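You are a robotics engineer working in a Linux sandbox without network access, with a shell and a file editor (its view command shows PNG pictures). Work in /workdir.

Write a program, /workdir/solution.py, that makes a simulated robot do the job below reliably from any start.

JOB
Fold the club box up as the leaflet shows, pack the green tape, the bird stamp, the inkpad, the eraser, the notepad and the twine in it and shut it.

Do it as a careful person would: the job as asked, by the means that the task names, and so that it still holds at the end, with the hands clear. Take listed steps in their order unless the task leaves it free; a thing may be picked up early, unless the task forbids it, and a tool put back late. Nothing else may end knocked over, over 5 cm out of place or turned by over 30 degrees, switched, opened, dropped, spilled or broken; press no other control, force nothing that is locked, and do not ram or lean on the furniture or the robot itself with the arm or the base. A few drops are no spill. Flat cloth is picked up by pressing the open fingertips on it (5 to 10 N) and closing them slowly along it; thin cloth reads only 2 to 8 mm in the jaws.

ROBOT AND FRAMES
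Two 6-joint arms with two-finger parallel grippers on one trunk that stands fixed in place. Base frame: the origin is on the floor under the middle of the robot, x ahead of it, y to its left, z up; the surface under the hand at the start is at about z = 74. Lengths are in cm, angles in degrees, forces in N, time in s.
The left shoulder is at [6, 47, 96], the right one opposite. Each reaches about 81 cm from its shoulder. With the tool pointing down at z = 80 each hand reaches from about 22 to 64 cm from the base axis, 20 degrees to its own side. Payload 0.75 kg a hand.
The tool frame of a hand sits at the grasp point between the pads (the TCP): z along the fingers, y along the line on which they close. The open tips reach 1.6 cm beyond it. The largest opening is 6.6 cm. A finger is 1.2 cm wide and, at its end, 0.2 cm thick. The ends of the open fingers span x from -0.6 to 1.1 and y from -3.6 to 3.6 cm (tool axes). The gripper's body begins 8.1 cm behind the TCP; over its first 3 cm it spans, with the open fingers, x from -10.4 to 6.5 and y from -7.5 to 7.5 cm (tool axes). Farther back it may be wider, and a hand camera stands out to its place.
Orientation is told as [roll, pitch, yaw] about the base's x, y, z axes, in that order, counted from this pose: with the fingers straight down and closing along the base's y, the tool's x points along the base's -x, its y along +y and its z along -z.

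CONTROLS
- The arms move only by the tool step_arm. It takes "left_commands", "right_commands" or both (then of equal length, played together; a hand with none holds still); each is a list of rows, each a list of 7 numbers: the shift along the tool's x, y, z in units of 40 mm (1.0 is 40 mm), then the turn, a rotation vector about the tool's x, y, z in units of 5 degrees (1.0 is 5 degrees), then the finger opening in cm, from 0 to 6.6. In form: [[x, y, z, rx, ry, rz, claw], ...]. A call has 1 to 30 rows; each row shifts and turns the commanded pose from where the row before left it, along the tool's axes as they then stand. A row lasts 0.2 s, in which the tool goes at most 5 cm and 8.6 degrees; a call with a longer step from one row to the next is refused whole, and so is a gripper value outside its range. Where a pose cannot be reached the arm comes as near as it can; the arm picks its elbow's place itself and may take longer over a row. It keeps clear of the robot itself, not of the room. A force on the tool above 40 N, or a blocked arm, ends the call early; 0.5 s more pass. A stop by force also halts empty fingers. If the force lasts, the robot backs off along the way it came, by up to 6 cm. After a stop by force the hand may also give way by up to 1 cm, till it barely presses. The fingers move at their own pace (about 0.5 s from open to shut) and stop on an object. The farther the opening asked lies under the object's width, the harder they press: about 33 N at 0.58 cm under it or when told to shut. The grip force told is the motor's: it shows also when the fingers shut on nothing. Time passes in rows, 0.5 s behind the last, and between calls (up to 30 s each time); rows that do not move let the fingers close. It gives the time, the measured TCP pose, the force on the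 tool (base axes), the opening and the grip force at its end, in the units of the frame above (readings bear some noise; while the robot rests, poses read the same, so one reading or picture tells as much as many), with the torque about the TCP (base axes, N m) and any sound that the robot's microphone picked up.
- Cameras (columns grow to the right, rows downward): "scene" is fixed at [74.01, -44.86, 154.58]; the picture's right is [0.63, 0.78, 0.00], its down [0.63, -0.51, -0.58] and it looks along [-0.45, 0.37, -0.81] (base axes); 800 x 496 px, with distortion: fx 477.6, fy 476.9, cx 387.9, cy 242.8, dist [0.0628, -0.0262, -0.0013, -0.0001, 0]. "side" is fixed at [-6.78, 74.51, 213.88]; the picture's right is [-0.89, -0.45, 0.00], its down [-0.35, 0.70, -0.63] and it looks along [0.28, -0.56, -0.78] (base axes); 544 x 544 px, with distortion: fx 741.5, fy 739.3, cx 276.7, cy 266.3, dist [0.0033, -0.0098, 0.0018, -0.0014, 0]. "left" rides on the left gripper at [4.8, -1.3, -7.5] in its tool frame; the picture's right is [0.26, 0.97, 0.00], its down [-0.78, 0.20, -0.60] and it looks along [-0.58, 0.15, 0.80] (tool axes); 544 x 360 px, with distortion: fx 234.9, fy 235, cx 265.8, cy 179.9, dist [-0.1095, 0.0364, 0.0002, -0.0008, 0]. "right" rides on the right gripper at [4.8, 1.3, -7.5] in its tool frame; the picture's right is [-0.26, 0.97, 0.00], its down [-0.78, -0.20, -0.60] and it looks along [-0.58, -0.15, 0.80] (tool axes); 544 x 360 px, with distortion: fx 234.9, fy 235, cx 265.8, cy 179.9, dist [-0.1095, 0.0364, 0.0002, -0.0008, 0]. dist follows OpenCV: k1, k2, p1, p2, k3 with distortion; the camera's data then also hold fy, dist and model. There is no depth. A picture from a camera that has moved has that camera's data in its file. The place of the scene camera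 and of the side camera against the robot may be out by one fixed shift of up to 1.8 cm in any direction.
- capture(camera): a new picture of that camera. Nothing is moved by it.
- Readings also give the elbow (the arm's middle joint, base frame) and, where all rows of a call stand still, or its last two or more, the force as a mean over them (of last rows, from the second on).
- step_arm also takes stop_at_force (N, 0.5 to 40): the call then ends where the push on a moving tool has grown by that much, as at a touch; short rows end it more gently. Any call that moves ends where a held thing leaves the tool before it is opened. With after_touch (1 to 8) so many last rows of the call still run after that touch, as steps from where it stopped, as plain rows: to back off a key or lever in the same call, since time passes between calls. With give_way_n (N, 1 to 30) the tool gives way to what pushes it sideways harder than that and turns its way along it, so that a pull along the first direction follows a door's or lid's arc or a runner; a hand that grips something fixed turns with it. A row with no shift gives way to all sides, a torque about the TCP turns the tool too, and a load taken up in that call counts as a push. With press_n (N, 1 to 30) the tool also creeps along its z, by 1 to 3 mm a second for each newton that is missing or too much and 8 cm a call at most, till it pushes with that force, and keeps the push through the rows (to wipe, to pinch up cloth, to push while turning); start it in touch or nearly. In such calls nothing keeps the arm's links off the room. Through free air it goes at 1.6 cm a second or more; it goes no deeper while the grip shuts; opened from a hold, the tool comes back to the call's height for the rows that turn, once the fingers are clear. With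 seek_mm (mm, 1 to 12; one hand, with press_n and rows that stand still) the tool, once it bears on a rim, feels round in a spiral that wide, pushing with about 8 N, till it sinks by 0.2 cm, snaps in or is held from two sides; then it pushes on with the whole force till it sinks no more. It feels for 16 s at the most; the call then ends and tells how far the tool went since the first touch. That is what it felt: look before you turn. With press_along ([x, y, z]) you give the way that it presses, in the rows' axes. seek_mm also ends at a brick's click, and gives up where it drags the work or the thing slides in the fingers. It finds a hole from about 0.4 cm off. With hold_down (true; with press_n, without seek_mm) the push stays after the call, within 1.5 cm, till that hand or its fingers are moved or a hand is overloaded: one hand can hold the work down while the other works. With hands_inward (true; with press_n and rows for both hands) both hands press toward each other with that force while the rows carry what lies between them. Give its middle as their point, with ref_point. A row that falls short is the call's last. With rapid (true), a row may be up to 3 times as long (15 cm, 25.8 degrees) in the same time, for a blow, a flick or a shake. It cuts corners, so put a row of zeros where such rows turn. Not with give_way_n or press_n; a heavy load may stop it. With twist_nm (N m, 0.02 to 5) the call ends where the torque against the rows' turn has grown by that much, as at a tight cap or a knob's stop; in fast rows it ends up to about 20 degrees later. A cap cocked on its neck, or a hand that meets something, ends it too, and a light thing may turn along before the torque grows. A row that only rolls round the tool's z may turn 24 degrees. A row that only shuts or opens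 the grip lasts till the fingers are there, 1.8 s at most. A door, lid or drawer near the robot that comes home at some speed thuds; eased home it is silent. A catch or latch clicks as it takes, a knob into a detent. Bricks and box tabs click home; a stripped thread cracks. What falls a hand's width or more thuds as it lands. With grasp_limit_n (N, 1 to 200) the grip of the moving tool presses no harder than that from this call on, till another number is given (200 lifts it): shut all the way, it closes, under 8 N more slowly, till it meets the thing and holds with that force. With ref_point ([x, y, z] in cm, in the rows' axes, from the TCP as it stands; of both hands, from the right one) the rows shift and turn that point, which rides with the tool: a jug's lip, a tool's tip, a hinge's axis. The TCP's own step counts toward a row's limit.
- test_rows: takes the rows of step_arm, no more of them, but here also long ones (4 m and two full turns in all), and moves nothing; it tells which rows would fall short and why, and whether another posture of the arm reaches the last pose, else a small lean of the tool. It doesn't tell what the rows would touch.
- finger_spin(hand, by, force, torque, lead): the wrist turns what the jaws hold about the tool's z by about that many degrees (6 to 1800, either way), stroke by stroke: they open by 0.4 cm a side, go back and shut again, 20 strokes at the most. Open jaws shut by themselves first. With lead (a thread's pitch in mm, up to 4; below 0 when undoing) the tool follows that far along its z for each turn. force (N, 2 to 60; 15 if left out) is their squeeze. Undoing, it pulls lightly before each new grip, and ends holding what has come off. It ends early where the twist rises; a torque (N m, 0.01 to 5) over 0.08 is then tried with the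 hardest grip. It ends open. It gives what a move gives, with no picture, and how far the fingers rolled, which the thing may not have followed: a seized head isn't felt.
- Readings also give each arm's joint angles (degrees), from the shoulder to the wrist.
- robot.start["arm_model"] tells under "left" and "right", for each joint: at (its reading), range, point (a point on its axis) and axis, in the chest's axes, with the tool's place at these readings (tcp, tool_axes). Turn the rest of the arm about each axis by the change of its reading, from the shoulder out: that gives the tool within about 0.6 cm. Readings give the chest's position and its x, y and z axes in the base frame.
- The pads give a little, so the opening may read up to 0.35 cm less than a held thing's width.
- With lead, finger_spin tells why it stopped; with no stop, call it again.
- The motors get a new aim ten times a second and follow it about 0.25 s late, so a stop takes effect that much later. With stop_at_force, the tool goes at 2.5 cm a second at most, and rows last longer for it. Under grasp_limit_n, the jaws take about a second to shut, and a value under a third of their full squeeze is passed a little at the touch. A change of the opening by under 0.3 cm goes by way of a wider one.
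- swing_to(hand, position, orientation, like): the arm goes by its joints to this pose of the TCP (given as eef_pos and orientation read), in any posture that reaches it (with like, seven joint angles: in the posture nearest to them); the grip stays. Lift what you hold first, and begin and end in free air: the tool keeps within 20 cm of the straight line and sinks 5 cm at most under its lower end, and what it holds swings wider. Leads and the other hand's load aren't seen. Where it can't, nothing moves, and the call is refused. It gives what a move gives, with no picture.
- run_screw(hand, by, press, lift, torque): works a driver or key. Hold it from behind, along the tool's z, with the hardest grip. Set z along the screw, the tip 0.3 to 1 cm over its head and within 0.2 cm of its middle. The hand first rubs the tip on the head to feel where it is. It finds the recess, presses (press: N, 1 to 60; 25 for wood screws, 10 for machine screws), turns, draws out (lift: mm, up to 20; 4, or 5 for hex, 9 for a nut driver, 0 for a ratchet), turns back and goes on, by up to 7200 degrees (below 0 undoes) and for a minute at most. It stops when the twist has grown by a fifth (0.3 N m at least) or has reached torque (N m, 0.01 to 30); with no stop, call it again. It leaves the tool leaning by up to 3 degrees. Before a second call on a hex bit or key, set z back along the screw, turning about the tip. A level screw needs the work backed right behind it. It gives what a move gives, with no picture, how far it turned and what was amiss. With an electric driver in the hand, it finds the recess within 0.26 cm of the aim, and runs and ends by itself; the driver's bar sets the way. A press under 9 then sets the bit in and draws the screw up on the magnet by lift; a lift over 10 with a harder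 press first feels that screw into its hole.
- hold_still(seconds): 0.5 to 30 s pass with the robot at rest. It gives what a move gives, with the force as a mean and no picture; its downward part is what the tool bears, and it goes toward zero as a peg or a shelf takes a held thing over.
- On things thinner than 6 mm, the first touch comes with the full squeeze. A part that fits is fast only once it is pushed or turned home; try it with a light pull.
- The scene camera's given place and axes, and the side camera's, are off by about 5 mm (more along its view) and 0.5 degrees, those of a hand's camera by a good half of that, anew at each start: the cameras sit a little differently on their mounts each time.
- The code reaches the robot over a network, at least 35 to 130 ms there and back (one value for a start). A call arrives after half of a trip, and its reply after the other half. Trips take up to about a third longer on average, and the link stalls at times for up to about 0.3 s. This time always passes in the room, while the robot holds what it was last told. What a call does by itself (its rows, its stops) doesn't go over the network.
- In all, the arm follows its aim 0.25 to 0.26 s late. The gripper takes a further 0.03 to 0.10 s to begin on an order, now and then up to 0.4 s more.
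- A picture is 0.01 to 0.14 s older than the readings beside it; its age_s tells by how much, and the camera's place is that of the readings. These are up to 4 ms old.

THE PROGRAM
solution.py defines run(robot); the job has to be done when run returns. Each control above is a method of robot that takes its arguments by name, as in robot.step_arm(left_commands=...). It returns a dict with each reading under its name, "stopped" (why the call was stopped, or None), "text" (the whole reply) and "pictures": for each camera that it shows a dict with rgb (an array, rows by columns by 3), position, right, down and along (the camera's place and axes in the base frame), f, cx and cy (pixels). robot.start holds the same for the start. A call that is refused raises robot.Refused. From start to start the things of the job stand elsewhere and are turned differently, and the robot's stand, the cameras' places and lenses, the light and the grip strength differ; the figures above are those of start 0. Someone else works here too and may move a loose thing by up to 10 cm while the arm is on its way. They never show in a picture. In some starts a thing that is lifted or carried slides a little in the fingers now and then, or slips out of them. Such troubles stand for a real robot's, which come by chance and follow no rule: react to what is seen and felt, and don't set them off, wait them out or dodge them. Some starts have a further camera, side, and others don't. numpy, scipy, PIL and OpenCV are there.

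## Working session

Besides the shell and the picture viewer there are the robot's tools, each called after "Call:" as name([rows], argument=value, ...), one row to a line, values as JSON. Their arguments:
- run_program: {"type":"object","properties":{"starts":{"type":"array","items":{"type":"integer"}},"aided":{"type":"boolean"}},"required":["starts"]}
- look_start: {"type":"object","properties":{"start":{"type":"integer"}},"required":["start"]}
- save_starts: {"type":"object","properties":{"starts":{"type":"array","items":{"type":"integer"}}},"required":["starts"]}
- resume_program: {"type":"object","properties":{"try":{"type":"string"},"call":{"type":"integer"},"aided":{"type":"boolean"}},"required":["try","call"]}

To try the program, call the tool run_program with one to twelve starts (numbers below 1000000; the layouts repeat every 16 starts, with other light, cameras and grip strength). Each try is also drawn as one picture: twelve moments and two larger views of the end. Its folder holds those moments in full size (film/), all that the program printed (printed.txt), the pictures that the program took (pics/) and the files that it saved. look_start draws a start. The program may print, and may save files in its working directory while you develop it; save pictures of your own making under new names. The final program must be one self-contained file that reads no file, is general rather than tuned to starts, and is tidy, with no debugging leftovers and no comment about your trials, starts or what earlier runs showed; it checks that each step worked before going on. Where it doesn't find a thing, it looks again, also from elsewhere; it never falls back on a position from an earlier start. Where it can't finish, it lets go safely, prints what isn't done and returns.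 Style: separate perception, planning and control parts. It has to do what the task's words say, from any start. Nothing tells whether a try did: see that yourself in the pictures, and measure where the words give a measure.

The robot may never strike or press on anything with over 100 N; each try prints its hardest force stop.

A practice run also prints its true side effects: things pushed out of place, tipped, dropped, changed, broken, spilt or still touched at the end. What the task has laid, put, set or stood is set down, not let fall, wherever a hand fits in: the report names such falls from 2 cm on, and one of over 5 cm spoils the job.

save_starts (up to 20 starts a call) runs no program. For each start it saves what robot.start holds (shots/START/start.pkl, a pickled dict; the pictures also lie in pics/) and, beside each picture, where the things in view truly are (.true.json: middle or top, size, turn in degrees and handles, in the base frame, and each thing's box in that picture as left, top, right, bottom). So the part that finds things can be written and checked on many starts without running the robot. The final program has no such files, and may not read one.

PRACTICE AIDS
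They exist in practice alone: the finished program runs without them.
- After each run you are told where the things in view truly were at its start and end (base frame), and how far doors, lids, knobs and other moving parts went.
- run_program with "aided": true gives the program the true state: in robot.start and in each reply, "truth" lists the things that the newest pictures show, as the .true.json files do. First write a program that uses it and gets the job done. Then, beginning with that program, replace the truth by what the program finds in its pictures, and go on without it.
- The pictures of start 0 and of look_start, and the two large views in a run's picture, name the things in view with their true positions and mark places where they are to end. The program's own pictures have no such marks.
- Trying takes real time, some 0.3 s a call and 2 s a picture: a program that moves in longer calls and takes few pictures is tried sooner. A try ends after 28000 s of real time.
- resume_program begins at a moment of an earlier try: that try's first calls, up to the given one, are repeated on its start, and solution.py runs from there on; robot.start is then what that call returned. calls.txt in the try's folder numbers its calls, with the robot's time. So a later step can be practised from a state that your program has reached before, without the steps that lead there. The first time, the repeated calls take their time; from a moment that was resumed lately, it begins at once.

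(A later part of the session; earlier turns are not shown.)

```bash
cd /workdir; cat lib/plan.py; cat lib/pack.py
```

```text
from collections import namedtuple
from itertools import product
from scipy.spatial import cKDTree
from things import *
from shape import *

# ---------------------------------------------------------------------------------------------
# Planning: where the box is worked on, and how the things are grasped, carried and put down
# ---------------------------------------------------------------------------------------------
OPEN, SHUT = 6.6, 0.0
SIDE = {"left": 1, "right": -1}
TAG = {"left": "+", "right": "-"}
OTHER = {"left": "right", "right": "left"}
POSTURE = {"left": vec(50, 25, 100, 0, 60, 0), "right": vec(30, 25, 100, 0, 60, 0)}
WRIST, WRIST_REACH = vec(-0.6, 0, -21.6), 57.5
STAND_X, STAND_Z = 17.0, 83.3     # the front and top of the robot's own stand
BALANCE = vec(3, 0, 0)            # the point of the blank by which it slides without turning

Grasp = namedtuple("Grasp", "hand heading lean width opening")
Transfer = namedtuple("Transfer", "grasp place heading slot")


class Trouble(Exception):
    """A step could not be done as planned."""


def aim(lean, azimuth, yaw):
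    """Tool axes: turned by yaw about the vertical, then leant so that they point toward azimuth."""
    a = np.radians(azimuth)
    return turn([np.sin(a), -np.cos(a), 0], lean) @ turn(Z, yaw) @ TOOL_DOWN


def inward(hand, lean, yaw=0.0):
    """Tool axes that lean out to the hand's own side."""
    return aim(lean, -90 * SIDE[hand], yaw)


def on_table(x, y, yaw):
    return pose((x, y, TABLE), turn(Z, yaw))


def yaw_of(T):
    return np.degrees(np.arctan2(T[1, 0], T[0, 0]))


def holding(place, heading, lean, lift=0.0):
    """The fingertips' pose round a thing that is so far above the table."""
    return pose((*place, TABLE + 0.7 + lift), aim(lean, heading, heading))


class Planner:
    UPRIGHT = 12                  # the lean with which things are put into the box
    SLOTS = {"front left": (-1.8, 4.8), "back right": (2.7, -4.8), "front right": (-1.8, -4.8),
             "back middle": (2.6, -0.2), "back left": (2.7, 4.6), "front middle": (-1.8, 0.0)}

    def __init__(self, world, things, heights):
        self.world, self.things = world, things
        x, y = np.moveaxis(TABLE_GRID.xy, 2, 0)
        _, blobs, sizes, _ = cv2.connectedComponentsWithStats((heights > 0).astype(np.uint8))
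        small = sizes[blobs, cv2.CC_STAT_AREA] * TABLE_GRID.cell ** 2 < 60
        for thing in things:
            near = np.linalg.norm(TABLE_GRID.xy - thing.place, axis=2) < thing.radius + 1.2
            heights[near | (small & np.isin(blobs, blobs[near]))] = 0
        self.open_table = distance_to(heights > 0)
        self.front = front = x[np.argmax(np.mean(heights == 0, 1, where=np.abs(y) < 40) > 0.5), 0]
        back = x[(heights >= 6) & (x > front + 25) & (np.abs(y + 6) < 14)].min(initial=90)
        self.middle = (front + back) / 2
        self.fold_pose = on_table(np.clip(np.clip(36.5, front + 13, back - 25.5), 35, 38.5), -6, 2)
        self.tip_pose, self.pack_pose = on_table(28.5, -3.5, -5), on_table(35.5, -1.5, -3)
        heights[x < front + 1.5] = 0
        layers = []
        for level in np.arange(0.5, 31):
            solid = (heights > level - 1) & (heights > 0)
            skin = solid & ((cv2.erode(solid.astype(np.uint8), np.ones((3, 3), np.uint8)) == 0) | (heights <= level))
            layers.append(np.c_[TABLE_GRID.xy[skin], np.full(skin.sum(), TABLE + level)])
        self.room = cKDTree(np.vstack(layers))

    def box_way(self):
        """The poses through which the blank is slid to where it is folded."""
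        start, goal = self.world.box, self.fold_pose
        change = wrap(yaw_of(goal) - yaw_of(start))
        pivot = apply(goal, BALANCE) if abs(change) < 50 else vec(self.middle, -8, TABLE)
        yaws = yaw_of(start) + np.linspace(0, change, int(abs(change) / 50) + 2)
        way = [on_table(*pivot[:2], yaw) @ pose(-BALANCE) for yaw in yaws] + [goal]
        return way[1:] if gap(start, way[0])[0] < 3.5 else way

    def work_zone(self):
        """How far each cell lies from where the box and the folding fingers will pass."""
        way = [self.world.box] + self.box_way() + [self.tip_pose]
        cells = np.zeros(TABLE_GRID.shape, bool)
        for first, last in zip(way, way[1:]):
            for t in np.linspace(0, 1, 8):
                cells |= footprint(panel_frames(blend(first, last, t), {}))
        for box, x in ((self.fold_pose, 0), (self.tip_pose, 16.3)):
            cells[TABLE_GRID.index(apply(box, block_points((x - 2.5, -20.5, 0), (x + 2.5, 20.5, 0), 0.3)))] = True
        return distance_to(cells)

    def in_the_way(self):
        zone = self.work_zone()
        return [thing for thing in self.things if zone[TABLE_GRID.index(thing.place)] < thing.radius + 1.2]

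    def side_of(self, thing):
        return "left" if apply(inverse(self.world.box), (*thing.place, TABLE))[1] > 0 else "right"

    def is_packed(self, thing):
        """Whether a thing lies in the box, clear of where the flap and the wings go in."""
        x, y, _ = apply(inverse(self.world.box), thing.surface()).T
        return x.min() > -4.45 and x.max() < 5.6 and np.abs(y).max() < 8.2

    def free_slots(self, thing):
        """The places in the box that no other thing takes up, the thing's own first."""
        taken = [apply(inverse(self.world.box), (*other.place, TABLE))[:2] for other in self.things if other is not thing]
        own = list(self.SLOTS)[self.things.index(thing)]
        slots = sorted(self.SLOTS, key=lambda slot: (slot != own, "middle" in slot))
        return [slot for slot in slots if np.abs(np.array(taken) - self.SLOTS[slot]).max(1).min() > 3.3]

    def bearing(self, hand, place):
        x, y = place - self.world.kinematics[hand].shoulder[:2]
        return np.degrees(np.arctan2(y, x))

    def in_reach(self, hand, T):
        return np.linalg.norm(apply(T, WRIST) - self.world.kinematics[hand].shoulder) < WRIST_REACH

    def workable(self, hand, *poses):
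        """Whether the arm goes through these poses with its wrist well bent."""
        q = POSTURE[hand]
        for T in poses:
            q = self.world.joints_for(hand, T, q) if self.in_reach(hand, T) else None
            if q is None or q[4] < 12 or abs(q[3]) > 80 or abs(q[5]) > 160:
                return False
        return True

    def set_obstacles(self, moved):
        """Note what stands about, apart from the thing that is to be moved."""
        frames = self.world.frames()
        card = np.vstack([apply(frames[name], surface_samples(name, 0.4)) for name in NAMES])
        others = [thing.surface() for thing in self.things if thing is not moved]
        self.loose = cKDTree(np.vstack([card[card[:, 2] > TABLE + 1.0], *others]))

    def clearance(self, points):
        """How far points stay from all obstacles, beyond the margin that each kind needs."""
        room, loose = (tree.query(points, distance_upper_bound=4)[0].min() for tree in (self.room, self.loose))
        stand = np.hypot(np.maximum(points[:, 0] - STAND_X, 0), np.maximum(points[:, 2] - STAND_Z, 0)).min()
        return min(room - 0.9, loose - 0.25, stand - 2.2, 2.0)

    def approach_clearance(self, T, opening):
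        points = hand_points(opening)[::2]
        return self.clearance(apply(T, np.vstack([points - back * Z for back in (0, 2, 5, 8)])))

    def grasps(self, thing):
        """The ways to pick a thing up with their costs, the best first."""
        if thing.is_round or thing.yaw is None:
            sides = [(heading, thing.size[1], 0) for heading in range(0, 360, 15)]
        else:
            sides = [(thing.yaw + 90 * k + skew, thing.size[(k + 1) % 2], skew) for k in range(4) for skew in (0, -12, 12, -24, 24)]
        found = []
        for hand, (heading, width, skew), lean in product(HANDS, sides, (self.UPRIGHT, 0, 24, 34, 42, 48)):
            bearing = self.bearing(hand, thing.place)
            twist, T = wrap(heading - bearing), holding(thing.place, heading, lean)
            if abs(twist) > 140 or not self.in_reach(hand, T):
                continue
            for spare in (2.4, 1.3):
                opening = min(OPEN, width + spare + abs(skew) / 25)
                room = self.approach_clearance(T, opening)
                if room > 0:
                    cost = abs(lean - self.UPRIGHT) / 25 + abs(skew) / 12 + abs(twist) / 150 + width / 4 + 0.4 / (room + 0.1) - spare / 2
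                    found.append((cost, Grasp(hand, bearing + twist, lean, width, opening)))
        return sorted(found, key=lambda option: option[0])

    def to_slot(self, thing):
        """A transfer into the box, or None."""
        grasps, heading = self.grasps(thing), yaw_of(self.world.box)
        for slot in self.free_slots(thing):
            place = apply(self.world.box, (*self.SLOTS[slot], 0))[:2]
            for _, grasp in grasps:
                square = thing.is_round or thing.yaw is None or abs(wrap(2 * (grasp.heading - thing.yaw))) % 180 < 1
                if (grasp.lean == self.UPRIGHT and square and grasp.width < thing.size[1] + 0.1
                        and self.workable(grasp.hand, holding(place, heading, grasp.lean))
                        and self.workable(grasp.hand, holding(thing.place, grasp.heading, grasp.lean))):
                    return Transfer(grasp, place, heading, slot)
        return None

    def to_parking(self, thing, zone):
        """A transfer to a free spot outside a zone, from where the thing is easy to take again, or None."""
        others = np.min([np.linalg.norm(TABLE_GRID.xy - other.place, axis=2) for other in self.things if other is not thing], 0)
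        room = np.minimum.reduce([zone - thing.radius - 1.8, self.open_table - thing.radius - 1.2, others - 6.0, TABLE_GRID.xy[..., 0] - STAND_X - 7])
        cost = np.linalg.norm(TABLE_GRID.xy - thing.place, axis=2) / 12 - np.minimum(room, 2.0) / 2 + (room < 0) * 99
        spots = TABLE_GRID.xy[::2, ::2].reshape(-1, 2)[np.argsort(cost[::2, ::2], axis=None)][:np.sum(room[::2, ::2] >= 0)]
        crowd = {hand: sum(self.side_of(other) == hand for other in self.things if other is not thing) for hand in HANDS}
        for _, grasp in sorted(self.grasps(thing), key=lambda option: option[0] + 1.5 * crowd[option[1].hand] ** 2 / 5)[:16]:
            if not self.workable(grasp.hand, holding(thing.place, grasp.heading, grasp.lean)):
                continue
            for place in [spot for spot in spots if self.in_reach(grasp.hand, pose((*spot, TABLE), TOOL_DOWN))][:240:4]:
                bearing = self.bearing(grasp.hand, place)
                for heading in sorted(bearing + vec(-60, -30, 0, 30, 60), key=lambda h: abs(h - grasp.heading) + 2 * abs(h - bearing)):
                    poses = [holding(place, heading, lean) for lean in {grasp.lean, self.UPRIGHT}]
                    keys = np.linspace((*place, heading), (*thing.place, grasp.heading), 9)
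                    if (all(self.approach_clearance(T, min(OPEN, thing.size[0] + 2)) > 0.6 and self.workable(grasp.hand, T) for T in poses)
                            and self.workable(grasp.hand, *(holding(key[:2], key[2], grasp.lean, 2) for key in keys))):
                        return Transfer(grasp, place, heading, None)
        return None

    def to_handier_spot(self, thing):
        """A transfer to any free spot beside the box, or None."""
        elsewhere = np.linalg.norm(TABLE_GRID.xy - thing.place, axis=2) > 3
        return self.to_parking(thing, distance_to(footprint(self.world.frames())) * elsewhere)

    def carry_way(self, thing, transfer):
        """The fingertips' poses from the thing to its new place, as low as the way allows."""
        grasp, start = transfer.grasp, np.r_[thing.place, transfer.grasp.heading]
        end = np.r_[transfer.place, transfer.heading]
        held = apply(inverse(holding(thing.place, grasp.heading, grasp.lean)), thing.surface())
        points = np.vstack([hand_points(grasp.width)[::3], held])
        over_wall = []
        if transfer.slot:
            gate = apply(self.world.box, (self.SLOTS[transfer.slot][0] - 1, SIDE[grasp.hand] * (HALF_Y + 5), 0))[:2]
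            over_wall = [holding(gate, transfer.heading, grasp.lean, lift) for lift in (3.3, 5.3, 5.3)]
            over_wall += [holding(place, transfer.heading, grasp.lean, 5.3) for place in np.linspace(gate, transfer.place, 6)[1:]]
            end = np.r_[gate, transfer.heading]
        detours = sorted(product(range(-20, 21, 4), repeat=2), key=lambda offset: np.hypot(*offset))
        for lift, offset in [*product((1.3,), detours[:45]), *product((3.3, 5.3, 9.0), detours)]:
            via = (start + end) / 2 + (*offset, 0)
            keys = np.vstack([np.linspace(a, b, int(np.max(np.abs(b - a) / (2, 2, 10))) + 2)[1:] for a, b in ((start, via), (via, end))])
            way = [holding(key[:2], key[2], grasp.lean, lift) for key in (start, *keys)]
            needed = [0.5 if min(np.linalg.norm(key[:2] - a[:2]) for a in (start, end)) > 4 else -0.1 for key in keys]
            if (all(self.clearance(apply(T, points)) > least for T, least in zip(way[1:], needed))
                    and all(T[0, 3] > self.front + 2 for T in way[2:]) and self.workable(grasp.hand, *way, *over_wall)):
                return way + over_wall
        raise Trouble(f"there is no free way for the {thing.name}")
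from watch import *


class Packer:
    """The hand movements that pick the things up and put them down."""
    HOVER = pose((0, 0, -7))

    def __init__(self, world, mover, watcher, planner):
        self.world, self.mover, self.watcher, self.planner = world, mover, watcher, planner

    def rest(self, hand):
        start = self.mover.aimed(hand)
        if gap(start, Watcher.REST[hand])[0] > 2:
            self.mover.move(hand, pose((*start[:2, 3], max(start[2, 3], TABLE + 10)), start[:3, :3]), free=True)
            self.mover.swing({hand: Watcher.REST[hand]}, OPEN)

    def hover(self, thing, grasp):
        """Bring the open fingers over a thing. Returns whether that was only a small move."""
        mover, hand = self.mover, grasp.hand
        target = holding(thing.place, grasp.heading, grasp.lean) @ self.HOVER
        distance, angle = gap(mover.aimed(hand), target)
        self.rest(OTHER[hand])
        if distance > 6 or angle > 60:
            start = mover.aimed(hand)
            if start[2, 3] < TABLE + 10:
                mover.move(hand, pose((*start[:2, 3], TABLE + 11), start[:3, :3]), free=True)
            mover.swing({hand: pose((*target[:2, 3], TABLE + 11), target[:3, :3])}, OPEN)
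        mover.move(hand, target, free=True)
        return distance < 2.5 and angle < 50

    def approach(self, thing, plan):
        """Hover over a thing till it has been measured from there. Returns the transfer that plan gives."""
        measured = False
        for _ in range(8):
            self.planner.set_obstacles(thing)
            transfer = plan(thing)
            if transfer is None:
                raise Trouble(f"the {thing.name} cannot be reached")
            MARK(self, "plan", thing.name, transfer)
            if self.hover(thing, transfer.grasp) and measured:
                return transfer
            measured = self.watcher.locate(thing, transfer.grasp.hand)
            if not measured:
                self.rest(transfer.grasp.hand)
                if not self.watcher.search(thing, self.watcher.pictures(), 0.55):
                    self.watcher.look_round_for(thing)
        raise Trouble(f"the {thing.name} could not be measured")

    def move_thing(self, thing, plan):
        """Pick a thing up and set it down where plan says; then see where it lies."""
        transfer = self.approach(thing, plan)
        mover, grasp, hand = self.mover, transfer.grasp, transfer.grasp.hand
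        arm, way = mover.arms[hand], self.planner.carry_way(thing, transfer)
        try:
            mover.place(hand, holding(thing.place, grasp.heading, grasp.lean), grasp.opening, 7, 0.15)
            mover.set_grip(hand, SHUT)
            MARK(self, "gripped", thing.name, arm.width)
            if arm.width < 1.0:
                raise Trouble(f"the {thing.name} was missed")
            mover.carrying = True
            mover.follow({hand: mover.joint_path(hand, mover.line(hand, way[:1], 6) + way[1:])}, free=True)
            if arm.width < 1.0:
                raise Trouble(f"the {thing.name} slipped out")
            mover.place(hand, way[-1], within=0.15)
            mover.move(hand, holding(transfer.place, transfer.heading, grasp.lean, -0.3 if transfer.slot else -0.45), speed=5)
            MARK(self, "down", thing.name, arm.width)
            mover.set_grip(hand, min(OPEN, arm.width + 1.0))
            thing.place = transfer.place
        except Trouble as trouble:
            print(trouble)
            thing.place = mover.tip(hand)[:2, 3]
            mover.set_grip(hand, min(OPEN, max(arm.width + 1.0, 3.0)))
        mover.carrying, thing.yaw = False, None
        mover.move(hand, pose(2 * Z) @ mover.aimed(hand) @ self.HOVER, free=True)
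        mover.set_grip(hand, OPEN)
        if not self.watcher.locate(thing, hand):
            self.rest(hand)
            self.watcher.search(thing, self.watcher.pictures(), 0.55)

    def clear_the_way(self):
        """Set aside the things that lie where the box is to be folded."""
        planner = self.planner
        for _ in range(3 * len(planner.things)):
            things, zone = planner.in_the_way(), planner.work_zone()
            if not things:
                return
            self.move_thing(min(things, key=lambda thing: (planner.side_of(thing), -zone[TABLE_GRID.index(thing.place)])),
                            lambda thing: planner.to_parking(thing, zone) or planner.to_handier_spot(thing))
            if not planner.in_the_way():
                for hand in HANDS:
                    self.rest(hand)

    def pack(self, thing):
        """Put a thing into the box, by way of a handier spot where it cannot go there at once."""
        planner = self.planner

        def plan(thing):
            return planner.to_slot(thing) or planner.to_handier_spot(thing)
        for _ in range(5):
            self.move_thing(thing, plan)
            for hand in HANDS:
                self.rest(hand)
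            self.watcher.look(cameras=HANDS, shift=0.2, yaw=1.0)
            if planner.is_packed(thing):
                return
        raise Trouble(f"the {thing.name} could not be packed")
```

```bash
cd /workdir; cat lib/motion.py lib/watch.py lib/shape.py
```

```text
import re
from plan import *

# ---------------------------------------------------------------------------------------------
# Control
# ---------------------------------------------------------------------------------------------


class Arm:
    """One arm's command, and how far each of its soft joints trails that command."""
    FRICTION = vec(0.18, 1.15, 0.55, 0.15, 0.35, 0.3)
    SAG = vec(-0.03, -0.5, 0.05, 0.3, -0.2, -0.1)
    STIFFNESS = vec(270, 530, 480, 140, 160, 30)      # N cm per degree
    push = load = None

    def __init__(self, hand, kinematics, reading):
        self.hand, self.kinematics = hand, kinematics
        self.grip = reading[hand + "_gripper_width"]
        self.lag = np.stack([self.SAG, self.FRICTION], 1)
        self.lag_covariance = np.array([np.diag([0.3, 0.25 * f]) ** 2 for f in self.FRICTION])
        self.read(reading)
        self.aim = self.q.copy()
        self.sense = np.zeros(6)
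        self.command = self.q + self.SAG * [0, 0.6, 0, 0, 0, 0]

    def read(self, reading):
        rough = np.array(reading[self.hand + "_joint angles"])[Kinematics.MOVING]
        exact = self.kinematics.solve(tool_pose(reading, self.hand), rough)
        self.q = rough if exact is None or np.abs(exact - rough).max() > 0.6 else exact
        self.width = reading[self.hand + "_gripper_width"]
        self.force = vec(*reading[self.hand + "_force"])

    def learn(self, before, settled):
        """Update the joints' sag and friction from a move through free air."""
        travel = np.abs(self.q - before)
        for i in range(6):
            self.lag_covariance[i, 0, 0] += (0.004 * travel.sum() * (0.2, 1, 1, 1.5, 1.5, 1)[i]) ** 2 + 0.01 ** 2
            if settled[i]:
                h, P = vec(1, self.sense[i]), self.lag_covariance[i]
                gain = P @ h / (h @ P @ h + 0.04 ** 2)
                self.lag[i] += gain * (self.command[i] - self.q[i] - h @ self.lag[i])
                self.lag_covariance[i] = P - np.outer(gain, h @ P)
        self.lag[:, 1] = np.clip(self.lag[:, 1], 0.4 * self.FRICTION, 1.8 * self.FRICTION)

    def commands(self, aims):
        """Joint commands that make the soft joints follow these aims, and the run since each reversal."""
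        commands, sense, run = [], self.sense.copy(), np.zeros(6)
        last = self.aim + (0 if self.load is None else self.load)
        for aim in aims:
            self.load = np.zeros(6)
            if self.push is not None:
                self.load = np.degrees(self.kinematics.jacobian(aim)[1][:3]).T @ self.push / self.STIFFNESS
            aim = aim + self.load
            step = aim - last
            new = np.where(np.abs(step) > 0.015, np.sign(step), sense)
            if not commands and np.abs((new - sense) * self.lag[:, 1]).max() > 0.2:
                commands.append(last + self.lag[:, 0] + 0.85 * new * self.lag[:, 1])
            run = np.where(new == sense, run, 0) + np.abs(step)
            sense, last = new, aim
            commands.append(aim + self.lag[:, 0] + sense * self.lag[:, 1])
        return commands, sense, run


class Mover:
    """Moves the fingertips along true poses, through step_arm."""
    ROW_SHIFT, ROW_TURN = 4.9, 8.4
    carrying, clicks = False, 0

    def __init__(self, robot, world, reading):
        self.robot, self.world, self.reading = robot, world, reading
        self.arms = {h: Arm(h, world.kinematics[h], reading) for h in HANDS}

    def tip(self, hand):
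        return self.world.tip(hand, self.arms[hand].q)

    def aimed(self, hand):
        return self.world.tip(hand, self.arms[hand].aim)

    def joint_path(self, hand, poses):
        q, path = self.arms[hand].aim, []
        for target in poses:
            q = self.world.joints_for(hand, target, q)
            if q is None:
                raise Trouble(f"the {hand} hand cannot reach {np.round(target[:3, 3], 1)}")
            path.append(q)
        return path

    def line(self, hand, targets, speed=15.0, spin=38.0):
        """Poses along straight lines through the targets, one for each row (speed in cm/s, spin in deg/s)."""
        poses, last = [], self.aimed(hand)
        for target in targets:
            distance, angle = gap(last, target)
            count = max(1, int(np.ceil(max(distance / speed, angle / spin) / 0.2 - 1e-6)))
            poses += [blend(last, target, (i + 1) / count) for i in range(count)]
            last = target
        return poses

    def follow(self, paths, grips=None, free=False, **options):
        """Play joint paths, given for one hand or both, together."""
        grips = grips or {}
        plans = {}
        for hand, path in paths.items():
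            arm = self.arms[hand]
            commands, sense, run = arm.commands(path)
            plans[hand] = (commands, sense, run, arm.q.copy())
        length = max(len(plan[0]) for plan in plans.values())
        tracks = {h: [self.arms[h].command] + plan[0] + [plan[0][-1]] * (length - len(plan[0])) for h, plan in plans.items()}
        openings = {}
        for hand in paths:
            given = list(np.atleast_1d(grips.get(hand, self.arms[hand].grip)))
            lead = len(plans[hand][0]) - len(paths[hand]) if len(given) > 1 else 0
            openings[hand] = (given[:1] * lead + given + given[-1:] * length)[:length]
        self._play(tracks, openings, options)
        for hand, (commands, sense, run, before) in plans.items():
            arm = self.arms[hand]
            arm.command, arm.aim, arm.sense, arm.grip = commands[-1], paths[hand][-1], sense, openings[hand][-1]
            if free:
                arm.learn(before, (run > 0.1) & (np.abs(arm.q - before) > 0.08))
                arm.aim = arm.q.copy()

    def _rows(self, tracks, openings):
        """The rows for step_arm, and for each the step of the tracks that it belongs to."""
        poses = {h: [self.arms[h].kinematics.forward(q)[0] for q in track] for h, track in tracks.items()}
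        rows, owners = {h: [] for h in tracks}, []
        for i in range(len(next(iter(openings.values())))):
            gaps = np.array([gap(p[i], p[i + 1]) for p in poses.values()])
            parts = max(1, int(np.ceil((gaps / [self.ROW_SHIFT, self.ROW_TURN]).max())))
            owners += [i] * parts
            for hand, p in poses.items():
                for k in range(parts):
                    step = inverse(blend(p[i], p[i + 1], k / parts)) @ blend(p[i], p[i + 1], (k + 1) / parts)
                    rows[hand].append([*map(float, step[:3, 3] / 4), *map(float, to_rotvec(step[:3, :3]) / 5),
                                       float(np.clip(openings[hand][i], SHUT, OPEN))])
        return rows, owners

    def _play(self, tracks, openings, options, retries=3):
        """Send the rows. Card that merely slips from between open jaws does not end the move."""
        rows, owners = self._rows(tracks, openings)
        for first in range(0, len(owners), 30):
            reply = self.robot.step_arm(**{h + "_commands": r[first:first + 30] for h, r in rows.items()}, **options)
            self._take(reply)
            why = reply["stopped"] or next((key for key in reply if "out of reach" in key), None)
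            if not why:
                continue
            for hand in tracks:
                arm = self.arms[hand]
                arm.command, arm.aim, arm.sense, arm.load = arm.q.copy(), arm.q.copy(), np.zeros(6), None
            row = re.search(r"row (\d+)", why)
            if "left the tool" not in why or not retries or self.carrying:
                raise Trouble(why)
            step = owners[min(len(owners) - 1, first + (int(row.group(1)) - 1 if row else 0))]
            return self._play({h: [self.arms[h].q] + track[step + 1:] for h, track in tracks.items()},
                              {h: o[step:] for h, o in openings.items()}, options, retries - 1)

    def move(self, hand, targets, grip=None, speed=15.0, spin=38.0, free=False, **options):
        targets = [targets] if np.ndim(targets) == 2 else targets
        path = self.joint_path(hand, self.line(hand, targets, speed, spin))
        self.follow({hand: path}, None if grip is None else {hand: grip}, free, **options)

    def swing(self, targets, grip=None):
        """Move one hand or both through free air, along straight lines in joint space."""
        paths = {}
        for hand, target in targets.items():
            start = self.arms[hand].aim
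            end = self.world.joints_for(hand, target, POSTURE[hand])
            if end is None:
                raise Trouble(f"the {hand} hand cannot reach {np.round(target[:3, 3], 1)}")
            distance, angle = gap(self.aimed(hand), target)
            count = int(max(distance / 3.5, angle / 7.5, np.abs(end - start).max() / 12)) + 2
            paths[hand] = list(np.linspace(start, end, count)[1:])
        self.follow(paths, None if grip is None else dict.fromkeys(paths, grip), True)

    def place(self, hand, targets, grip=None, speed=15.0, within=0.1):
        """Move through free air and correct till the fingertips are there."""
        self.move(hand, targets, grip, speed, free=True)
        target = targets if np.ndim(targets) == 2 else targets[-1]
        for _ in range(2):
            if gap(self.tip(hand), target)[0] > within:
                self.move(hand, target, free=True)

    def insist(self, hand, target, grip=None, within=0.15, force=22.0, speed=3.0):
        """Move against card, and aim beyond the pose by what the soft joints fall short."""
        beyond = target.copy()
        for _ in range(4):
            self.move(hand, beyond, grip, speed)
            short = target[:3, 3] - self.tip(hand)[:3, 3]
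            if np.linalg.norm(short) < within or np.linalg.norm(self.arms[hand].force) > force:
                break
            beyond[:3, 3] += short * min(1.0, 0.5 / np.linalg.norm(short))

    def press(self, hand, force, **options):
        """Push with this force from now on, through the give of the joints."""
        self.arms[hand].push = force
        self.follow({hand: [self.arms[hand].aim]}, **options)

    def wait(self, seconds):
        self._take(self.robot.hold_still(seconds=seconds))

    def _take(self, reading):
        self.reading = reading
        self.clicks += str(reading.get("heard")).count("click")
        for arm in self.arms.values():
            arm.read(reading)

    def set_grip(self, hand, opening, **options):
        self.follow({hand: [self.arms[hand].aim] * 2}, {hand: opening}, **options)

    def picture(self, camera):
        picture = Picture(camera, self.robot.capture(camera=camera)["pictures"][camera])
        self.world.attach(picture, self.arms[camera].q if camera in HANDS else None)
        return picture
from motion import *


class Watcher:
    """Takes the pictures, from where they are needed, and keeps what is known up to date."""
    REST = {"left": pose((32, 20, TABLE + 14), aim(25, -70, -60)), "right": pose((33, -32, TABLE + 14), aim(20, 70, 55))}
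    SURVEY = [(((30, 2, 13), aim(25, -65, -60)), ((33, -26, 13), aim(15, 60, 50))),
              (((27, 22, 16), aim(0, 0, 0)), ((27, -36, 16), aim(0, 0, 0))),
              (((43, 18, 14), aim(10, -20, 0)), ((44, -32, 14), aim(10, 20, 0))),
              (((34, 2, 10), aim(25, -70, 20)), ((36, -20, 10), aim(15, 60, -20)))]
    CLOSE_VIEWS = [(((-3, 10, 10), aim(30, -70, -60)), ((0, -12, 10), aim(10, 60, 0))),
                   (((-1, 8, 4), aim(35, -70, 0)), ((-2, -14, 5), aim(0, 0, 50))),
                   (((0, 12, 5), aim(12, -90, 0)), ((0, -11, 5), aim(0, 0, 0)))]

    def __init__(self, world, mover, start):
        self.world, self.mover, self.things = world, mover, make_things()
        self.fixed = [camera for camera in start["pictures"] if camera not in HANDS]
        self.first = [Picture(camera, data) for camera, data in start["pictures"].items()]
        for picture in self.first:
            if picture.camera in HANDS:
                world.set_mount(picture.camera, picture, start)
                world.attach(picture, mover.arms[picture.camera].q)

    def pictures(self, *cameras):
        return [self.mover.picture(camera) for camera in cameras or (*HANDS, *self.fixed)]

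    def survey(self):
        """Find the box and the things from several sides. Returns the heights of what stands on the table."""
        pictures = self.first
        found = self.world.find_box(pictures) > 0.6
        for views in self.SURVEY:
            self.mover.swing({hand: pose(vec(*p) + TABLE * Z, R) for hand, (p, R) in zip(HANDS, views)}, OPEN)
            new = self.pictures(*HANDS) if found and views is not self.SURVEY[1] else self.pictures()
            found = self.world.follow_box(new) > 0.6
            pictures = pictures + new
            MARK(self, "survey", found)
        if not found:
            raise Trouble("the box was not found")
        heights = height_map(self.world, pictures)
        level = ring_mean(np.float32(heights < 2.5), TABLE_GRID, 2.6, 4.5)[TABLE_GRID.index(SEARCH_GRID.xy)]
        self.ground = ramp(level, 0.3, 0.75) * ramp(-heights[TABLE_GRID.index(SEARCH_GRID.xy)], -16, -8)
        for thing in self.things:
            if not self.search(thing, pictures):
                self.look_round_for(thing)
        return heights

    def vacant(self, thing, grid):
        """The cells that no other thing lies on."""
        cells = np.ones(grid.shape, bool)
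        for other in self.things:
            if other is not thing and other.place is not None:
                cells &= np.linalg.norm(grid.xy - other.place, axis=2) > 1.8
        return cells

    def search(self, thing, pictures, least=0.4):
        """Look for a thing all over the table."""
        place, score = SEARCH_GRID.best(search_thing(self.world, thing, pictures)[0] * self.ground * self.vacant(thing, SEARCH_GRID))
        MARK(self, "search", thing.name, place, score)
        if score > least:
            thing.place, thing.yaw = place, None
        return score > least

    def look_round_for(self, thing):
        """Look for a thing from one place after another, above the open lid."""
        pictures = []
        for views in self.SURVEY:
            self.mover.swing({hand: pose((*p[:2], TABLE + 17), R) for hand, (p, R) in zip(HANDS, views)}, OPEN)
            pictures += self.pictures()
            if self.search(thing, pictures, 0.55) or (views is self.SURVEY[-1] and self.search(thing, pictures, 0.3)):
                return self.mover.swing(self.REST)
        raise Trouble(f"the {thing.name} was not found")

    def locate(self, thing, hand):
        """Measure a thing's place and turn with the camera of a hand that hovers over it."""
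        picture, grid = self.mover.picture(hand), Grid(thing.place - 13, thing.place + 13, 0.1)
        camera_pose = self.world.camera_pose(picture)
        score, clear = thing.likeness(picture, camera_pose, grid)
        score = cv2.GaussianBlur(score * (0.3 + 0.7 * clear), (0, 0), 2) * self.vacant(thing, grid)
        place, score = grid.best(score * (1 - np.linalg.norm(grid.xy - thing.place, axis=2) / 40))
        place, yaw, share = thing.fit_outline(picture, camera_pose, place)
        MARK(self, "locate", thing.name, place, yaw, score, share)
        seen = score > 0.25 and share > 0.35 and score + share > 1.0
        if seen:
            thing.place, thing.yaw = place, yaw
        return seen

    def track_things(self, pictures):
        """Notice things that are no longer where they were."""
        for thing in self.things:
            grid = Grid(thing.place - 14, thing.place + 14, 0.16)
            score, weight = search_thing(self.world, thing, pictures, grid)
            place, best = grid.best(score * self.vacant(thing, grid) * self.ground[SEARCH_GRID.index(grid.xy)])
            here = grid.index(thing.place)
            if best > 0.6 and score[here] < 0.2 and weight[here] > 0.8 and np.linalg.norm(place - thing.place) > 2:
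                thing.place, thing.yaw = place, None
                MARK(self, "moved", thing.name, place, best)

    def look(self, *creases, cameras=(), shift=0.4, yaw=1.5):
        """Measure the box anew; the creases named may have any angle."""
        world = self.world
        world.loosen(shift, yaw, {name: 1.5 for name, angle in world.angles.items() if abs(angle) > 2})
        pictures = self.pictures(*cameras)
        share = world.follow_box(pictures, creases)
        MARK(self, "look", share, creases)
        if not cameras:
            self.track_things(pictures)
        return share > 0.6

    def calibrate(self):
        """Look at the flat blank from close by, to learn where the fingertips truly are."""
        for views in self.CLOSE_VIEWS:
            self.mover.swing({hand: self.world.box @ pose(*view) for hand, view in zip(HANDS, views)}, OPEN)
            self.look(cameras=HANDS, shift=0.0, yaw=0.0)
from card import *

# ---------------------------------------------------------------------------------------------
# The gripper's shape, in the tip frame (origin between the fingertips, z along the fingers)
# ---------------------------------------------------------------------------------------------
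FINGER_LENGTH = 7.0
BODY = [((-3.1, -7.5, -12.6), (2.9, 7.5, -9.6)), ((2.9, -3.0, -11.1), (5.9, 3.0, -9.0)),
        ((-11.2, -2.7, -15.6), (-3.1, 2.7, -11.1)), ((-3.5, -3.3, -23.0), (3.0, 3.3, -12.6))]


def block_points(low, high, step):
    axes = [np.linspace(a, b, int((b - a) / step) + 2) for a, b in zip(low, high)]
    points = np.stack(np.meshgrid(*axes), -1).reshape(-1, 3)
    return points[((points == low) | (points == high)).any(1)]


def finger_surface(step):
    """Points on the finger on the +y side when the jaws are shut."""
    rows = []
    for back in np.arange(0, FINGER_LENGTH, step):
        low, high = vec(-0.47 - 0.356 * back, 0.097 * back), vec(0.48 + 0.203 * back, min(0.28 + 0.426 * back, 2.7))
        rows.append(np.c_[block_points_2d(low, high, step * (1 + 0.4 * back)), ])
        rows[-1] = np.c_[rows[-1], np.full(len(rows[-1]), -back)]
    return np.vstack(rows)


def block_points_2d(low, high, step):
    axes = [np.linspace(a, b, int((b - a) / step) + 2) for a, b in zip(low, high)]
    points = np.stack(np.meshgrid(*axes), -1).reshape(-1, 2)
    return points[((points == low) | (points == high)).any(1)]


FINGER = finger_surface(0.1)
CARRIAGE = block_points((-2.9, 0.3, -9.6), (2.3, 2.7, -FINGER_LENGTH), 0.8)
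BODY_POINTS = np.vstack([block_points(low, high, 0.9) for low, high in BODY])


def finger_points(opening, side, points=FINGER):
    return (points + [0, opening / 2, 0]) * [1, side, 1]


def hand_points(opening):
    finger = np.vstack([FINGER[::5], CARRIAGE])
    return np.vstack([finger_points(opening, 1, finger), finger_points(opening, -1, finger), BODY_POINTS])


def outline_distance(outline, points):
    """How far points (x, y) lie outside an outline."""
    a = outline[:, :2]
    d = np.roll(a, -1, 0) - a
    offset = points[:, None, :2] - a
    t = np.clip((offset * d).sum(2) / ((d * d).sum(1) + 1e-9), 0, 1)
    return np.linalg.norm(offset - t[..., None] * d, axis=2).min(1) * ~inside(outline, points)


def panel_distance(name, frame, points):
    local = apply(inverse(frame), points)
    return np.hypot(outline_distance(OUTLINES[name], local), np.maximum(np.abs(local[:, 2] - CARD / 2) - CARD / 2, 0))


def crease_frame(name):
    """A crease in the flat blank: x out along its panel, z up; folding turns x toward z."""
    _, point, axis, _ = PANELS[name]
    out = np.cross(Z, axis)
    return pose(vec(*point, CARD / 2), np.stack([out, np.cross(Z, out), Z], 1))


def pushed_angle(name, points, near):
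    """The angle to which points, given in the frame of the parent panel, push a panel from behind."""
    crease = crease_frame(name)
    x, y, z = apply(inverse(crease), points).T
    radius = np.hypot(x, z)
    angle = near + wrap(np.degrees(np.arctan2(z, x) + np.arcsin(np.minimum(CARD / 2 / radius, 1))) - near)
    touching = inside(OUTLINES[name], apply(crease, np.c_[radius, y, 0 * y]))
    return angle[touching].max() if touching.any() else -np.inf
```

```bash
cd /workdir; cat lib/world.py lib/card.py
```

```text
from vision import *
from kin import *

HANDS = ("left", "right")


class World:
    """What is known of the box, its creases and the errors of arms and cameras, with covariance."""
    BOX, ANGLES = slice(0, 6), slice(6, 20)
    ERRORS = {"left": slice(20, 38), "right": slice(38, 56), "scene": slice(56, 62), "side": slice(62, 68)}
    ARM_SPREAD = [1.0, 1.0, 1.0, 3.0, 2.0, 3.5] + [0.25] * 3 + [0.3] * 3 + [0.06] * 3 + [0.35] * 3
    CAMERA_SPREAD = [1.1] * 3 + [0.5] * 3
    lying = "floor"
    PICTURE_SPREAD = vec(0.04, 0.04, 0.04, 0.12, 0.12, 0.12)

    def __init__(self, start):
        chest = vec(*start["chest position"])
        self.kinematics = {h: Kinematics(start["arm_model"][h], chest) for h in HANDS}
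        self.x = np.zeros(68)
        self.x[2] = TABLE
        spread = [2, 2, 0.01, 0.03, 0.03, 5] + [0.05] * len(HINGES) + 2 * self.ARM_SPREAD + 2 * self.CAMERA_SPREAD
        self.P = np.diag(np.square(spread, dtype=float))
        self.mount, self.shift = {}, {}

    def set_mount(self, hand, picture, reading):
        self.mount[hand] = inverse(tool_pose(reading, hand) @ TIP) @ picture.stated
        self.shift[hand], quality = mount_shift(picture, self.mount[hand], reading[hand + "_gripper_width"])
        return quality

    @property
    def box(self):
        return self.box_pose(self.x)

    @staticmethod
    def box_pose(x):
        return pose(x[:3], turn(Z, x[5]) @ turn(Y, x[4]) @ turn(X, x[3]))

    @property
    def angles(self):
        return dict(zip(HINGES, self.x[self.ANGLES]))

    def frames(self, x=None):
        x = self.x if x is None else x
        return self.frames_at(self.box_pose(x), dict(zip(HINGES, x[self.ANGLES])))

    def frames_at(self, box, angles):
        """The panels' frames; box is the pose of the panel that lies on the table."""
        return panel_frames(box @ inverse(panel_frames(np.eye(4), angles)[self.lying]), angles)

    def expect(self, name, angle, spread):
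        """Forget a crease's angle and expect another."""
        i = 6 + HINGES.index(name)
        self.x[i] = angle
        self.P[i, :] = self.P[:, i] = 0
        self.P[i, i] = spread ** 2

    def put(self, box):
        """Note that the box has been moved to a pose."""
        self.x[:3] = box[:3, 3]
        self.x[3:6] = Rot.from_matrix(box[:3, :3]).as_euler("xyz", degrees=True)

    def loosen(self, shift=0.0, yaw=0.0, angles=None):
        """Allow for the box and its creases having moved."""
        for i, spread in ((0, shift), (1, shift), (5, yaw)):
            self.P[i, i] += spread ** 2
        for name, spread in (angles or {}).items():
            self.P[(6 + HINGES.index(name),) * 2] += spread ** 2

    def _corrections(self, hand, x):
        e = x[self.ERRORS[hand]]
        middle = vec(35, 0, TABLE)
        R = from_rotvec(e[9:12])
        return e[:6], pose(e[6:9] + middle - R @ middle, R), TIP @ pose(e[12:15], from_rotvec(e[15:18]))

    def tip(self, hand, q, x=None):
        """The true pose of the fingertips at these joint readings."""
        offsets, before, after = self._corrections(hand, self.x if x is None else x)
        return before @ self.kinematics[hand].forward(q + offsets)[0] @ after

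    def joints_for(self, hand, tip, q):
        """The joint readings at which the fingertips truly have this pose; None if out of reach."""
        offsets, before, after = self._corrections(hand, self.x)
        solved = self.kinematics[hand].solve(inverse(before) @ tip @ inverse(after), q + offsets)
        return None if solved is None else solved - offsets

    def attach(self, picture, q=None):
        """Note the arm's posture in a hand camera's picture."""
        if picture.camera in HANDS:
            stated_tool = picture.stated @ inverse(TIP @ self.mount[picture.camera])
            solved = self.kinematics[picture.camera].solve(stated_tool, q)
            picture.q = q if solved is None else solved

    def camera_pose(self, picture, x=None):
        x = self.x if x is None else x
        name = picture.camera
        if name in HANDS:
            return self.tip(name, picture.q, x) @ pose(self.shift[name]) @ self.mount[name]
        e = x[self.ERRORS[name]]
        return pose(picture.stated[:3, 3] + e[:3], from_rotvec(e[3:]) @ picture.stated[:3, :3])

    def search_box(self, pictures):
        """The likeliest places (x, y, yaw) of the box in its present shape, by where the pictures are pink."""
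        frames = self.frames_at(np.eye(4), self.angles)
        points = np.vstack([apply(frames[name], SURFACES[name]) for name in NAMES])
        levels = np.round(points[:, 2] / 1.5).astype(int)
        margin, grid = 60, TABLE_GRID
        evidence = [(p, p.lit * np.where(p.pink > 0, 1 - 0.6 * p.glare, -1)) for p in pictures]
        views = {level: np.pad(sum(p.from_above(self.camera_pose(p), image, grid, 1.5 * level) for p, image in evidence), margin)
                 for level in set(levels)}
        places = []
        for yaw in range(0, 360, 4):
            cells = np.round(points @ turn(Z, yaw).T / grid.cell).astype(int) + margin
            score = sum(views[level][i:i + grid.shape[0], j:j + grid.shape[1]] for (i, j, _), level in zip(cells, levels))
            (x, y), value = grid.best(score)
            places.append((value, x, y, wrap(yaw)))
        places.sort(reverse=True)
        rival = next(place for place in places if abs(wrap(place[3] - places[0][3])) > 60)
        return [places[0][1:], rival[1:]]

    def find_box(self, pictures):
        """Look for the box all over the table. Returns the share of its edges that is then found."""
        x, P, fits = self.x.copy(), self.P.copy(), []
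        for place in self.search_box(pictures):
            self.x, self.P = x.copy(), P.copy()
            self.x[[0, 1, 5]] = place
            self.loosen(2.0, 5.0)
            prior = self.x.copy(), self.P.copy()
            fits.append((self.update(pictures), *prior))
        _, self.x, self.P = max(fits, key=lambda fit: fit[0])
        return self.fit(pictures)

    def scan(self, pictures, name):
        """The angle of a crease at which the edges of what it carries are best seen in the pictures."""
        subset = None if name == self.lying else np.flatnonzero(np.isin(EDGE_PANEL, CARRIED[name]))
        cameras, offsets = [self.camera_pose(p) for p in pictures], np.arange(-2.5, 2.6, 0.5)
        angles = np.arange(-14.0, 125.0, 3.5)
        scores = np.zeros(len(angles))
        for i, angle in enumerate(angles):
            frames = self.frames_at(self.box, {**self.angles, name: angle})
            for picture, camera_pose in zip(pictures, cameras):
                edges = Edges(picture, camera_pose, frames, subset)
                strength, visible = edges.strengths(picture, offsets)
                found = (strength * np.exp(-(offsets / 3) ** 2)).max(1) > 1
                scores[i] += np.where(found, 1.0, -1.0 * visible[:, len(offsets) // 2]) @ np.where(edges.silhouette, 1.0, 0.5)
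        self.scores = scores
        return angles[np.argmax(scores - np.minimum(np.abs(angles - self.angles[name]), 30) / 10)]

    def follow_box(self, pictures, creases=()):
        """Fit the box anew; these creases may have any angle. Returns the share of its edges that is found."""
        prior = self.x.copy(), self.P.copy()
        share = self.fit(pictures)
        if share < 0.65:
            fitted = share, self.x, self.P
            self.x, self.P = prior[0].copy(), prior[1].copy()
            share, self.x, self.P = max(fitted, (self.find_box(pictures), self.x, self.P), key=lambda fit: fit[0])
        scanned = {name: self.scan(pictures, name) for name in creases}
        if any(abs(angle - self.angles[name]) > 5 for name, angle in scanned.items()):
            fitted = share, self.x, self.P
            self.x, self.P = np.r_[self.x[self.BOX], prior[0][6:]], prior[1].copy()
            self.loosen(0.5, 2.0)
            for name, angle in scanned.items():
                self.expect(name, angle, 4)
            share, self.x, self.P = max(fitted, (self.fit(pictures), self.x, self.P), key=lambda fit: fit[0])
        return share

    def fit(self, pictures):
        """Update the state from those pictures in which the box's edges are matched. Returns their share."""
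        prior, pictures = (self.x.copy(), self.P.copy()), list(pictures)
        while pictures:
            share = self.update(pictures)
            shares = [(edges.found.sum() + 6) / ((edges.visible | edges.found).sum() + 6) for edges in self.edges]
            if min(shares) > 0.5:
                return share
            self.x, self.P = prior[0].copy(), prior[1].copy()
            del pictures[int(np.argmin(shares))]
        return 0.0

    @staticmethod
    def _twists(function, x, indices):
        """Spatial velocity of a pose per unit of each of these state entries."""
        back, twists = inverse(function(x)), []
        for i in indices:
            moved = x.copy()
            moved[i] += 1e-3
            D = (function(moved) @ back - np.eye(4)) / 1e-3
            twists.append([*D[:3, 3], D[2, 1], D[0, 2], D[1, 0]])
        return np.array(twists)

    def _linearise(self, picture, x, own):
        """The seen edges of a picture, and how they shift with the state and the picture's own error."""
        def camera(state, error=own):
            return self.camera_pose(picture, state) @ pose(error[:3], from_rotvec(error[3:]))
        frames = self.frames(x)
        edges = Edges(picture, camera(x), frames)
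        wrench = np.hstack([edges.gradient, np.cross(edges.points, edges.gradient)])
        J = np.zeros((len(wrench), len(x)))
        J[:, :6] = wrench @ self._twists(self.box_pose, x, range(6)).T
        for i, name in enumerate(HINGES):
            parent, point, axis, _ = PANELS[name]
            w = np.radians(frames[parent][:3, :3] @ axis)
            twist = np.r_[np.cross(apply(frames[parent], vec(*point, CARD / 2)), w), w]
            J[:, 6 + i] = (wrench @ twist) * (np.isin(edges.panel, CARRIED[name]) - float(name == self.lying))
        errors = self.ERRORS[picture.camera]
        J[:, errors] = -wrench @ self._twists(camera, x, range(errors.start, errors.stop)).T
        return edges, J, -wrench @ self._twists(lambda error: camera(x, error), own, range(6)).T

    def update(self, pictures, start=None):
        """Fit the state to the box's edges in these pictures. Returns the share of edges found."""
        size, count = len(self.x), len(pictures)
        prior = np.r_[self.x, np.zeros(6 * count)]
        covariance = np.zeros((len(prior),) * 2)
        covariance[:size, :size] = self.P
        covariance[size:, size:] = np.diag(np.tile(self.PICTURE_SPREAD ** 2, count))
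        information = np.linalg.inv(covariance)
        state = prior.copy()
        if start is not None:
            state[:size] = start
        for limit in (40, 28, 20, 14, 9, 6, 4, 3, 2.5, 2.5):
            rows, misses, scales, report = [], [], [], []
            for k, picture in enumerate(pictures):
                own = slice(size + 6 * k, size + 6 * k + 6)
                edges, J_state, J_own = self._linearise(picture, state[:size], state[own])
                J = np.zeros((len(J_state), len(state)))
                J[:, :size], J[:, own] = J_state, J_own
                reach = np.clip(2.5 * np.sqrt(((J @ covariance) * J).sum(1)), 2.5, limit)
                offsets = np.arange(-limit, limit + 0.01, 0.5)
                strength, visible = edges.strengths(picture, offsets)
                score = np.minimum(strength, 2 + 0.2 * strength) * np.exp(-0.7 * (offsets / reach[:, None]) ** 2)
                score[:, 1:-1] *= (strength[:, 1:-1] >= strength[:, :-2]) & (strength[:, 1:-1] >= strength[:, 2:])
                score *= (np.abs(offsets) <= reach[:, None]) & (strength > 1)
                best = score[:, 1:-1].argmax(1) + 1
                row = np.arange(len(best))
                a, b, c = (strength[row, best + d] for d in (-1, 0, 1))
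                miss = offsets[best] + 0.25 * np.clip((a - c) / (a - 2 * b + c - 1e-9), -1, 1)
                found = score[row, best] > 0
                weight = np.where(edges.silhouette, 1.0, 0.6)[found] / 1.3
                rows.append(J[found] * weight[:, None])
                misses.append(miss[found] * weight)
                scales.append(np.maximum(0.7, reach[found] / 4) * weight)
                edges.visible, edges.found = visible[:, len(offsets) // 2], found & (np.abs(miss) < 1.5)
                edges.picture = picture
                report.append(edges)
            J, miss, scale = np.vstack(rows), np.concatenate(misses), np.concatenate(scales)
            step = np.zeros(len(state))
            for _ in range(6):
                weight = 1 / (1 + ((miss - J @ step) / scale) ** 2) / np.maximum(1, scale)
                H = information + J.T @ (J * weight[:, None])
                step = np.linalg.solve(H, J.T @ (weight * miss) + information @ (prior - state))
            state += step
        self.x, self.P = state[:size], np.linalg.inv(H)[:size, :size]
        self.P = (self.P + self.P.T) / 2
        self.edges = report
        return sum(e.found.sum() for e in report) / max(1, sum((e.visible | e.found).sum() for e in report))
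from geo import *

# ---------------------------------------------------------------------------------------------
# The box: its blank in the box frame (x from the front wall to the lid, y to the left, z up)
# ---------------------------------------------------------------------------------------------
CARD = 0.15                       # thickness
HALF_X, HALF_Y = 5.67, 9.15       # the floor, to its creases
EAR_X, WALL, WALL_TOP, LID = 5.31, 4.5, 0.66, 10.28
WING_Y = 8.67


def mirrored(half):
    return half + [(x, -y) for x, y in reversed(half)]


def make_panels():
    """name: (parent, point of the crease, axis of the fold, outline in the flat blank)."""
    x1, x2, x3, x4 = HALF_X + WALL, HALF_X + WALL + WALL_TOP, HALF_X + WALL + LID, 15.1
    panels = {
        "floor": (None, None, None, mirrored([(-HALF_X, HALF_Y), (-EAR_X, HALF_Y), (EAR_X, HALF_Y), (HALF_X, HALF_Y)])),
        "front": ("floor", (-HALF_X, 0), Y, mirrored([(-x1, 8.85), (-x1, HALF_Y), (-HALF_X, HALF_Y)])),
        "top": ("front", (-x1, 0), Y, mirrored([(-x2, 8.85), (-x1, 8.85)])),
        "inner": ("top", (-x2, 0), Y, mirrored([(-x4, 3.4), (-15.35, 3.5), (-15.35, 6.6), (-x4, 6.7), (-x4, 8.6), (-x2, 8.85)])),
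        "back": ("floor", (HALF_X, 0), -Y, mirrored([(HALF_X, HALF_Y), (x1, HALF_Y), (x1, WING_Y)])),
        "lid": ("back", (x1, 0), -Y, mirrored([(x1, WING_Y), (10.5, WING_Y), (19.8, WING_Y), (x3, WING_Y), (x3, 8.25)])),
        "flap": ("lid", (x3, 0), -Y, mirrored([(x3, 8.25), (24.15, 7.1)])),
    }
    for s, tag in ((1, "+"), (-1, "-")):
        def sided(points):
            return [(x, s * y) for x, y in points]
        panels["side" + tag] = ("floor", (0, s * HALF_Y), s * X, sided(
            [(-EAR_X, HALF_Y), (-EAR_X, 9.42), (-EAR_X, 13.5), (-EAR_X, 13.68), (EAR_X, 13.68), (EAR_X, 13.5), (EAR_X, 9.42), (EAR_X, HALF_Y)]))
        panels["front ear" + tag] = ("side" + tag, (-EAR_X, 0), Y, sided(
            [(-EAR_X, 9.42), (-11.13, 9.42), (-11.13, 12.55), (-9.05, 13.5), (-EAR_X, 13.5)]))
        panels["back ear" + tag] = ("side" + tag, (EAR_X, 0), -Y, sided(
            [(EAR_X, 9.42), (10.62, 9.42), (10.62, 12.5), (8.5, 13.5), (EAR_X, 13.5)]))
        panels["wing" + tag] = ("lid", (0, s * WING_Y), s * X, sided(
            [(10.5, WING_Y), (11.15, 10.02), (12.7, 11.35), (14.85, 12.43), (18.4, 12.43), (19.8, WING_Y)]))
    return panels


PANELS = make_panels()
NAMES = list(PANELS)
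HINGES = NAMES[1:]
OUTLINES = {n: np.array([(x, y, CARD / 2) for x, y in p[3]]) for n, p in PANELS.items()}
SLOTS = [[(-5.17, s * 3.15), (-4.77, s * 3.15), (-4.77, s * 6.95), (-5.17, s * 6.95)] for s in (1, -1)]


def panel_frames(base, angles):
    """For each panel the transform that takes it from the flat blank to where it is."""
    frames = {"floor": base}
    for name in HINGES:
        parent, point, axis, _ = PANELS[name]
        frames[name] = frames[parent] @ about(vec(*point, CARD / 2), axis, angles.get(name, 0.0))
    return frames


def inside(outline, points):
    """Which of the points (x, y) lie inside the outline."""
    a, b = outline[:, :2], np.roll(outline[:, :2], -1, 0)
    x, y = points[:, :1], points[:, 1:2]
    with np.errstate(divide="ignore", invalid="ignore"):
        crossing = ((a[:, 1] > y) != (b[:, 1] > y)) & (x < a[:, 0] + (y - a[:, 1]) * (b[:, 0] - a[:, 0]) / (b[:, 1] - a[:, 1]))
    return crossing.sum(1) % 2 == 1


def edge_samples(step=0.45):
    """Points along all edges: panel, point, outward normal, and the panel beyond a crease (or -1)."""
    rows = []
    loops = [(i, OUTLINES[n], 1) for i, n in enumerate(NAMES)]
    loops += [(0, np.array([(x, y, CARD / 2) for x, y in slot]), -1) for slot in SLOTS]
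    for index, outline, sign in loops:
        for a, b in zip(outline, np.roll(outline, -1, 0)):
            length = np.linalg.norm(b - a)
            if length < 0.6:
                continue
            normal = np.cross(unit(b - a), Z)
            if inside(outline, ((a + b) / 2 + 0.02 * normal)[None])[0] == (sign > 0):
                normal = -normal
            count = max(1, int(length / step))
            for t in (np.arange(count) + 0.5) / count:
                point = a + t * (b - a)
                beyond = [j for j, n in enumerate(NAMES)
                          if sign > 0 and j != index and inside(OUTLINES[n], (point + 0.03 * normal)[None])[0]]
                rows.append((index, point, normal, beyond[0] if beyond else -1))
    return [np.array(column) for column in zip(*rows)]


EDGE_PANEL, EDGE_POINT, EDGE_NORMAL, EDGE_BEYOND = edge_samples()


def carried_by(hinge):
    """Indices of the panels that turn with a crease."""
    return [NAMES.index(hinge)] + [i for n in HINGES if PANELS[n][0] == hinge for i in carried_by(n)]


CARRIED = {name: carried_by(name) for name in HINGES}


def surface_samples(name, step=1.4):
    """Points spread over a panel."""
    outline = OUTLINES[name]
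    low, high = outline.min(0), outline.max(0)
    counts = np.maximum(1, np.round((high - low)[:2] / step)).astype(int)
    x, y = (low[i] + (np.arange(n) + 0.5) / n * (high - low)[i] for i, n in enumerate(counts))
    points = np.stack(np.meshgrid(x, y, [CARD / 2]), -1).reshape(-1, 3)
    return points[inside(outline, points)]


SURFACES = {name: surface_samples(name) for name in NAMES}
```

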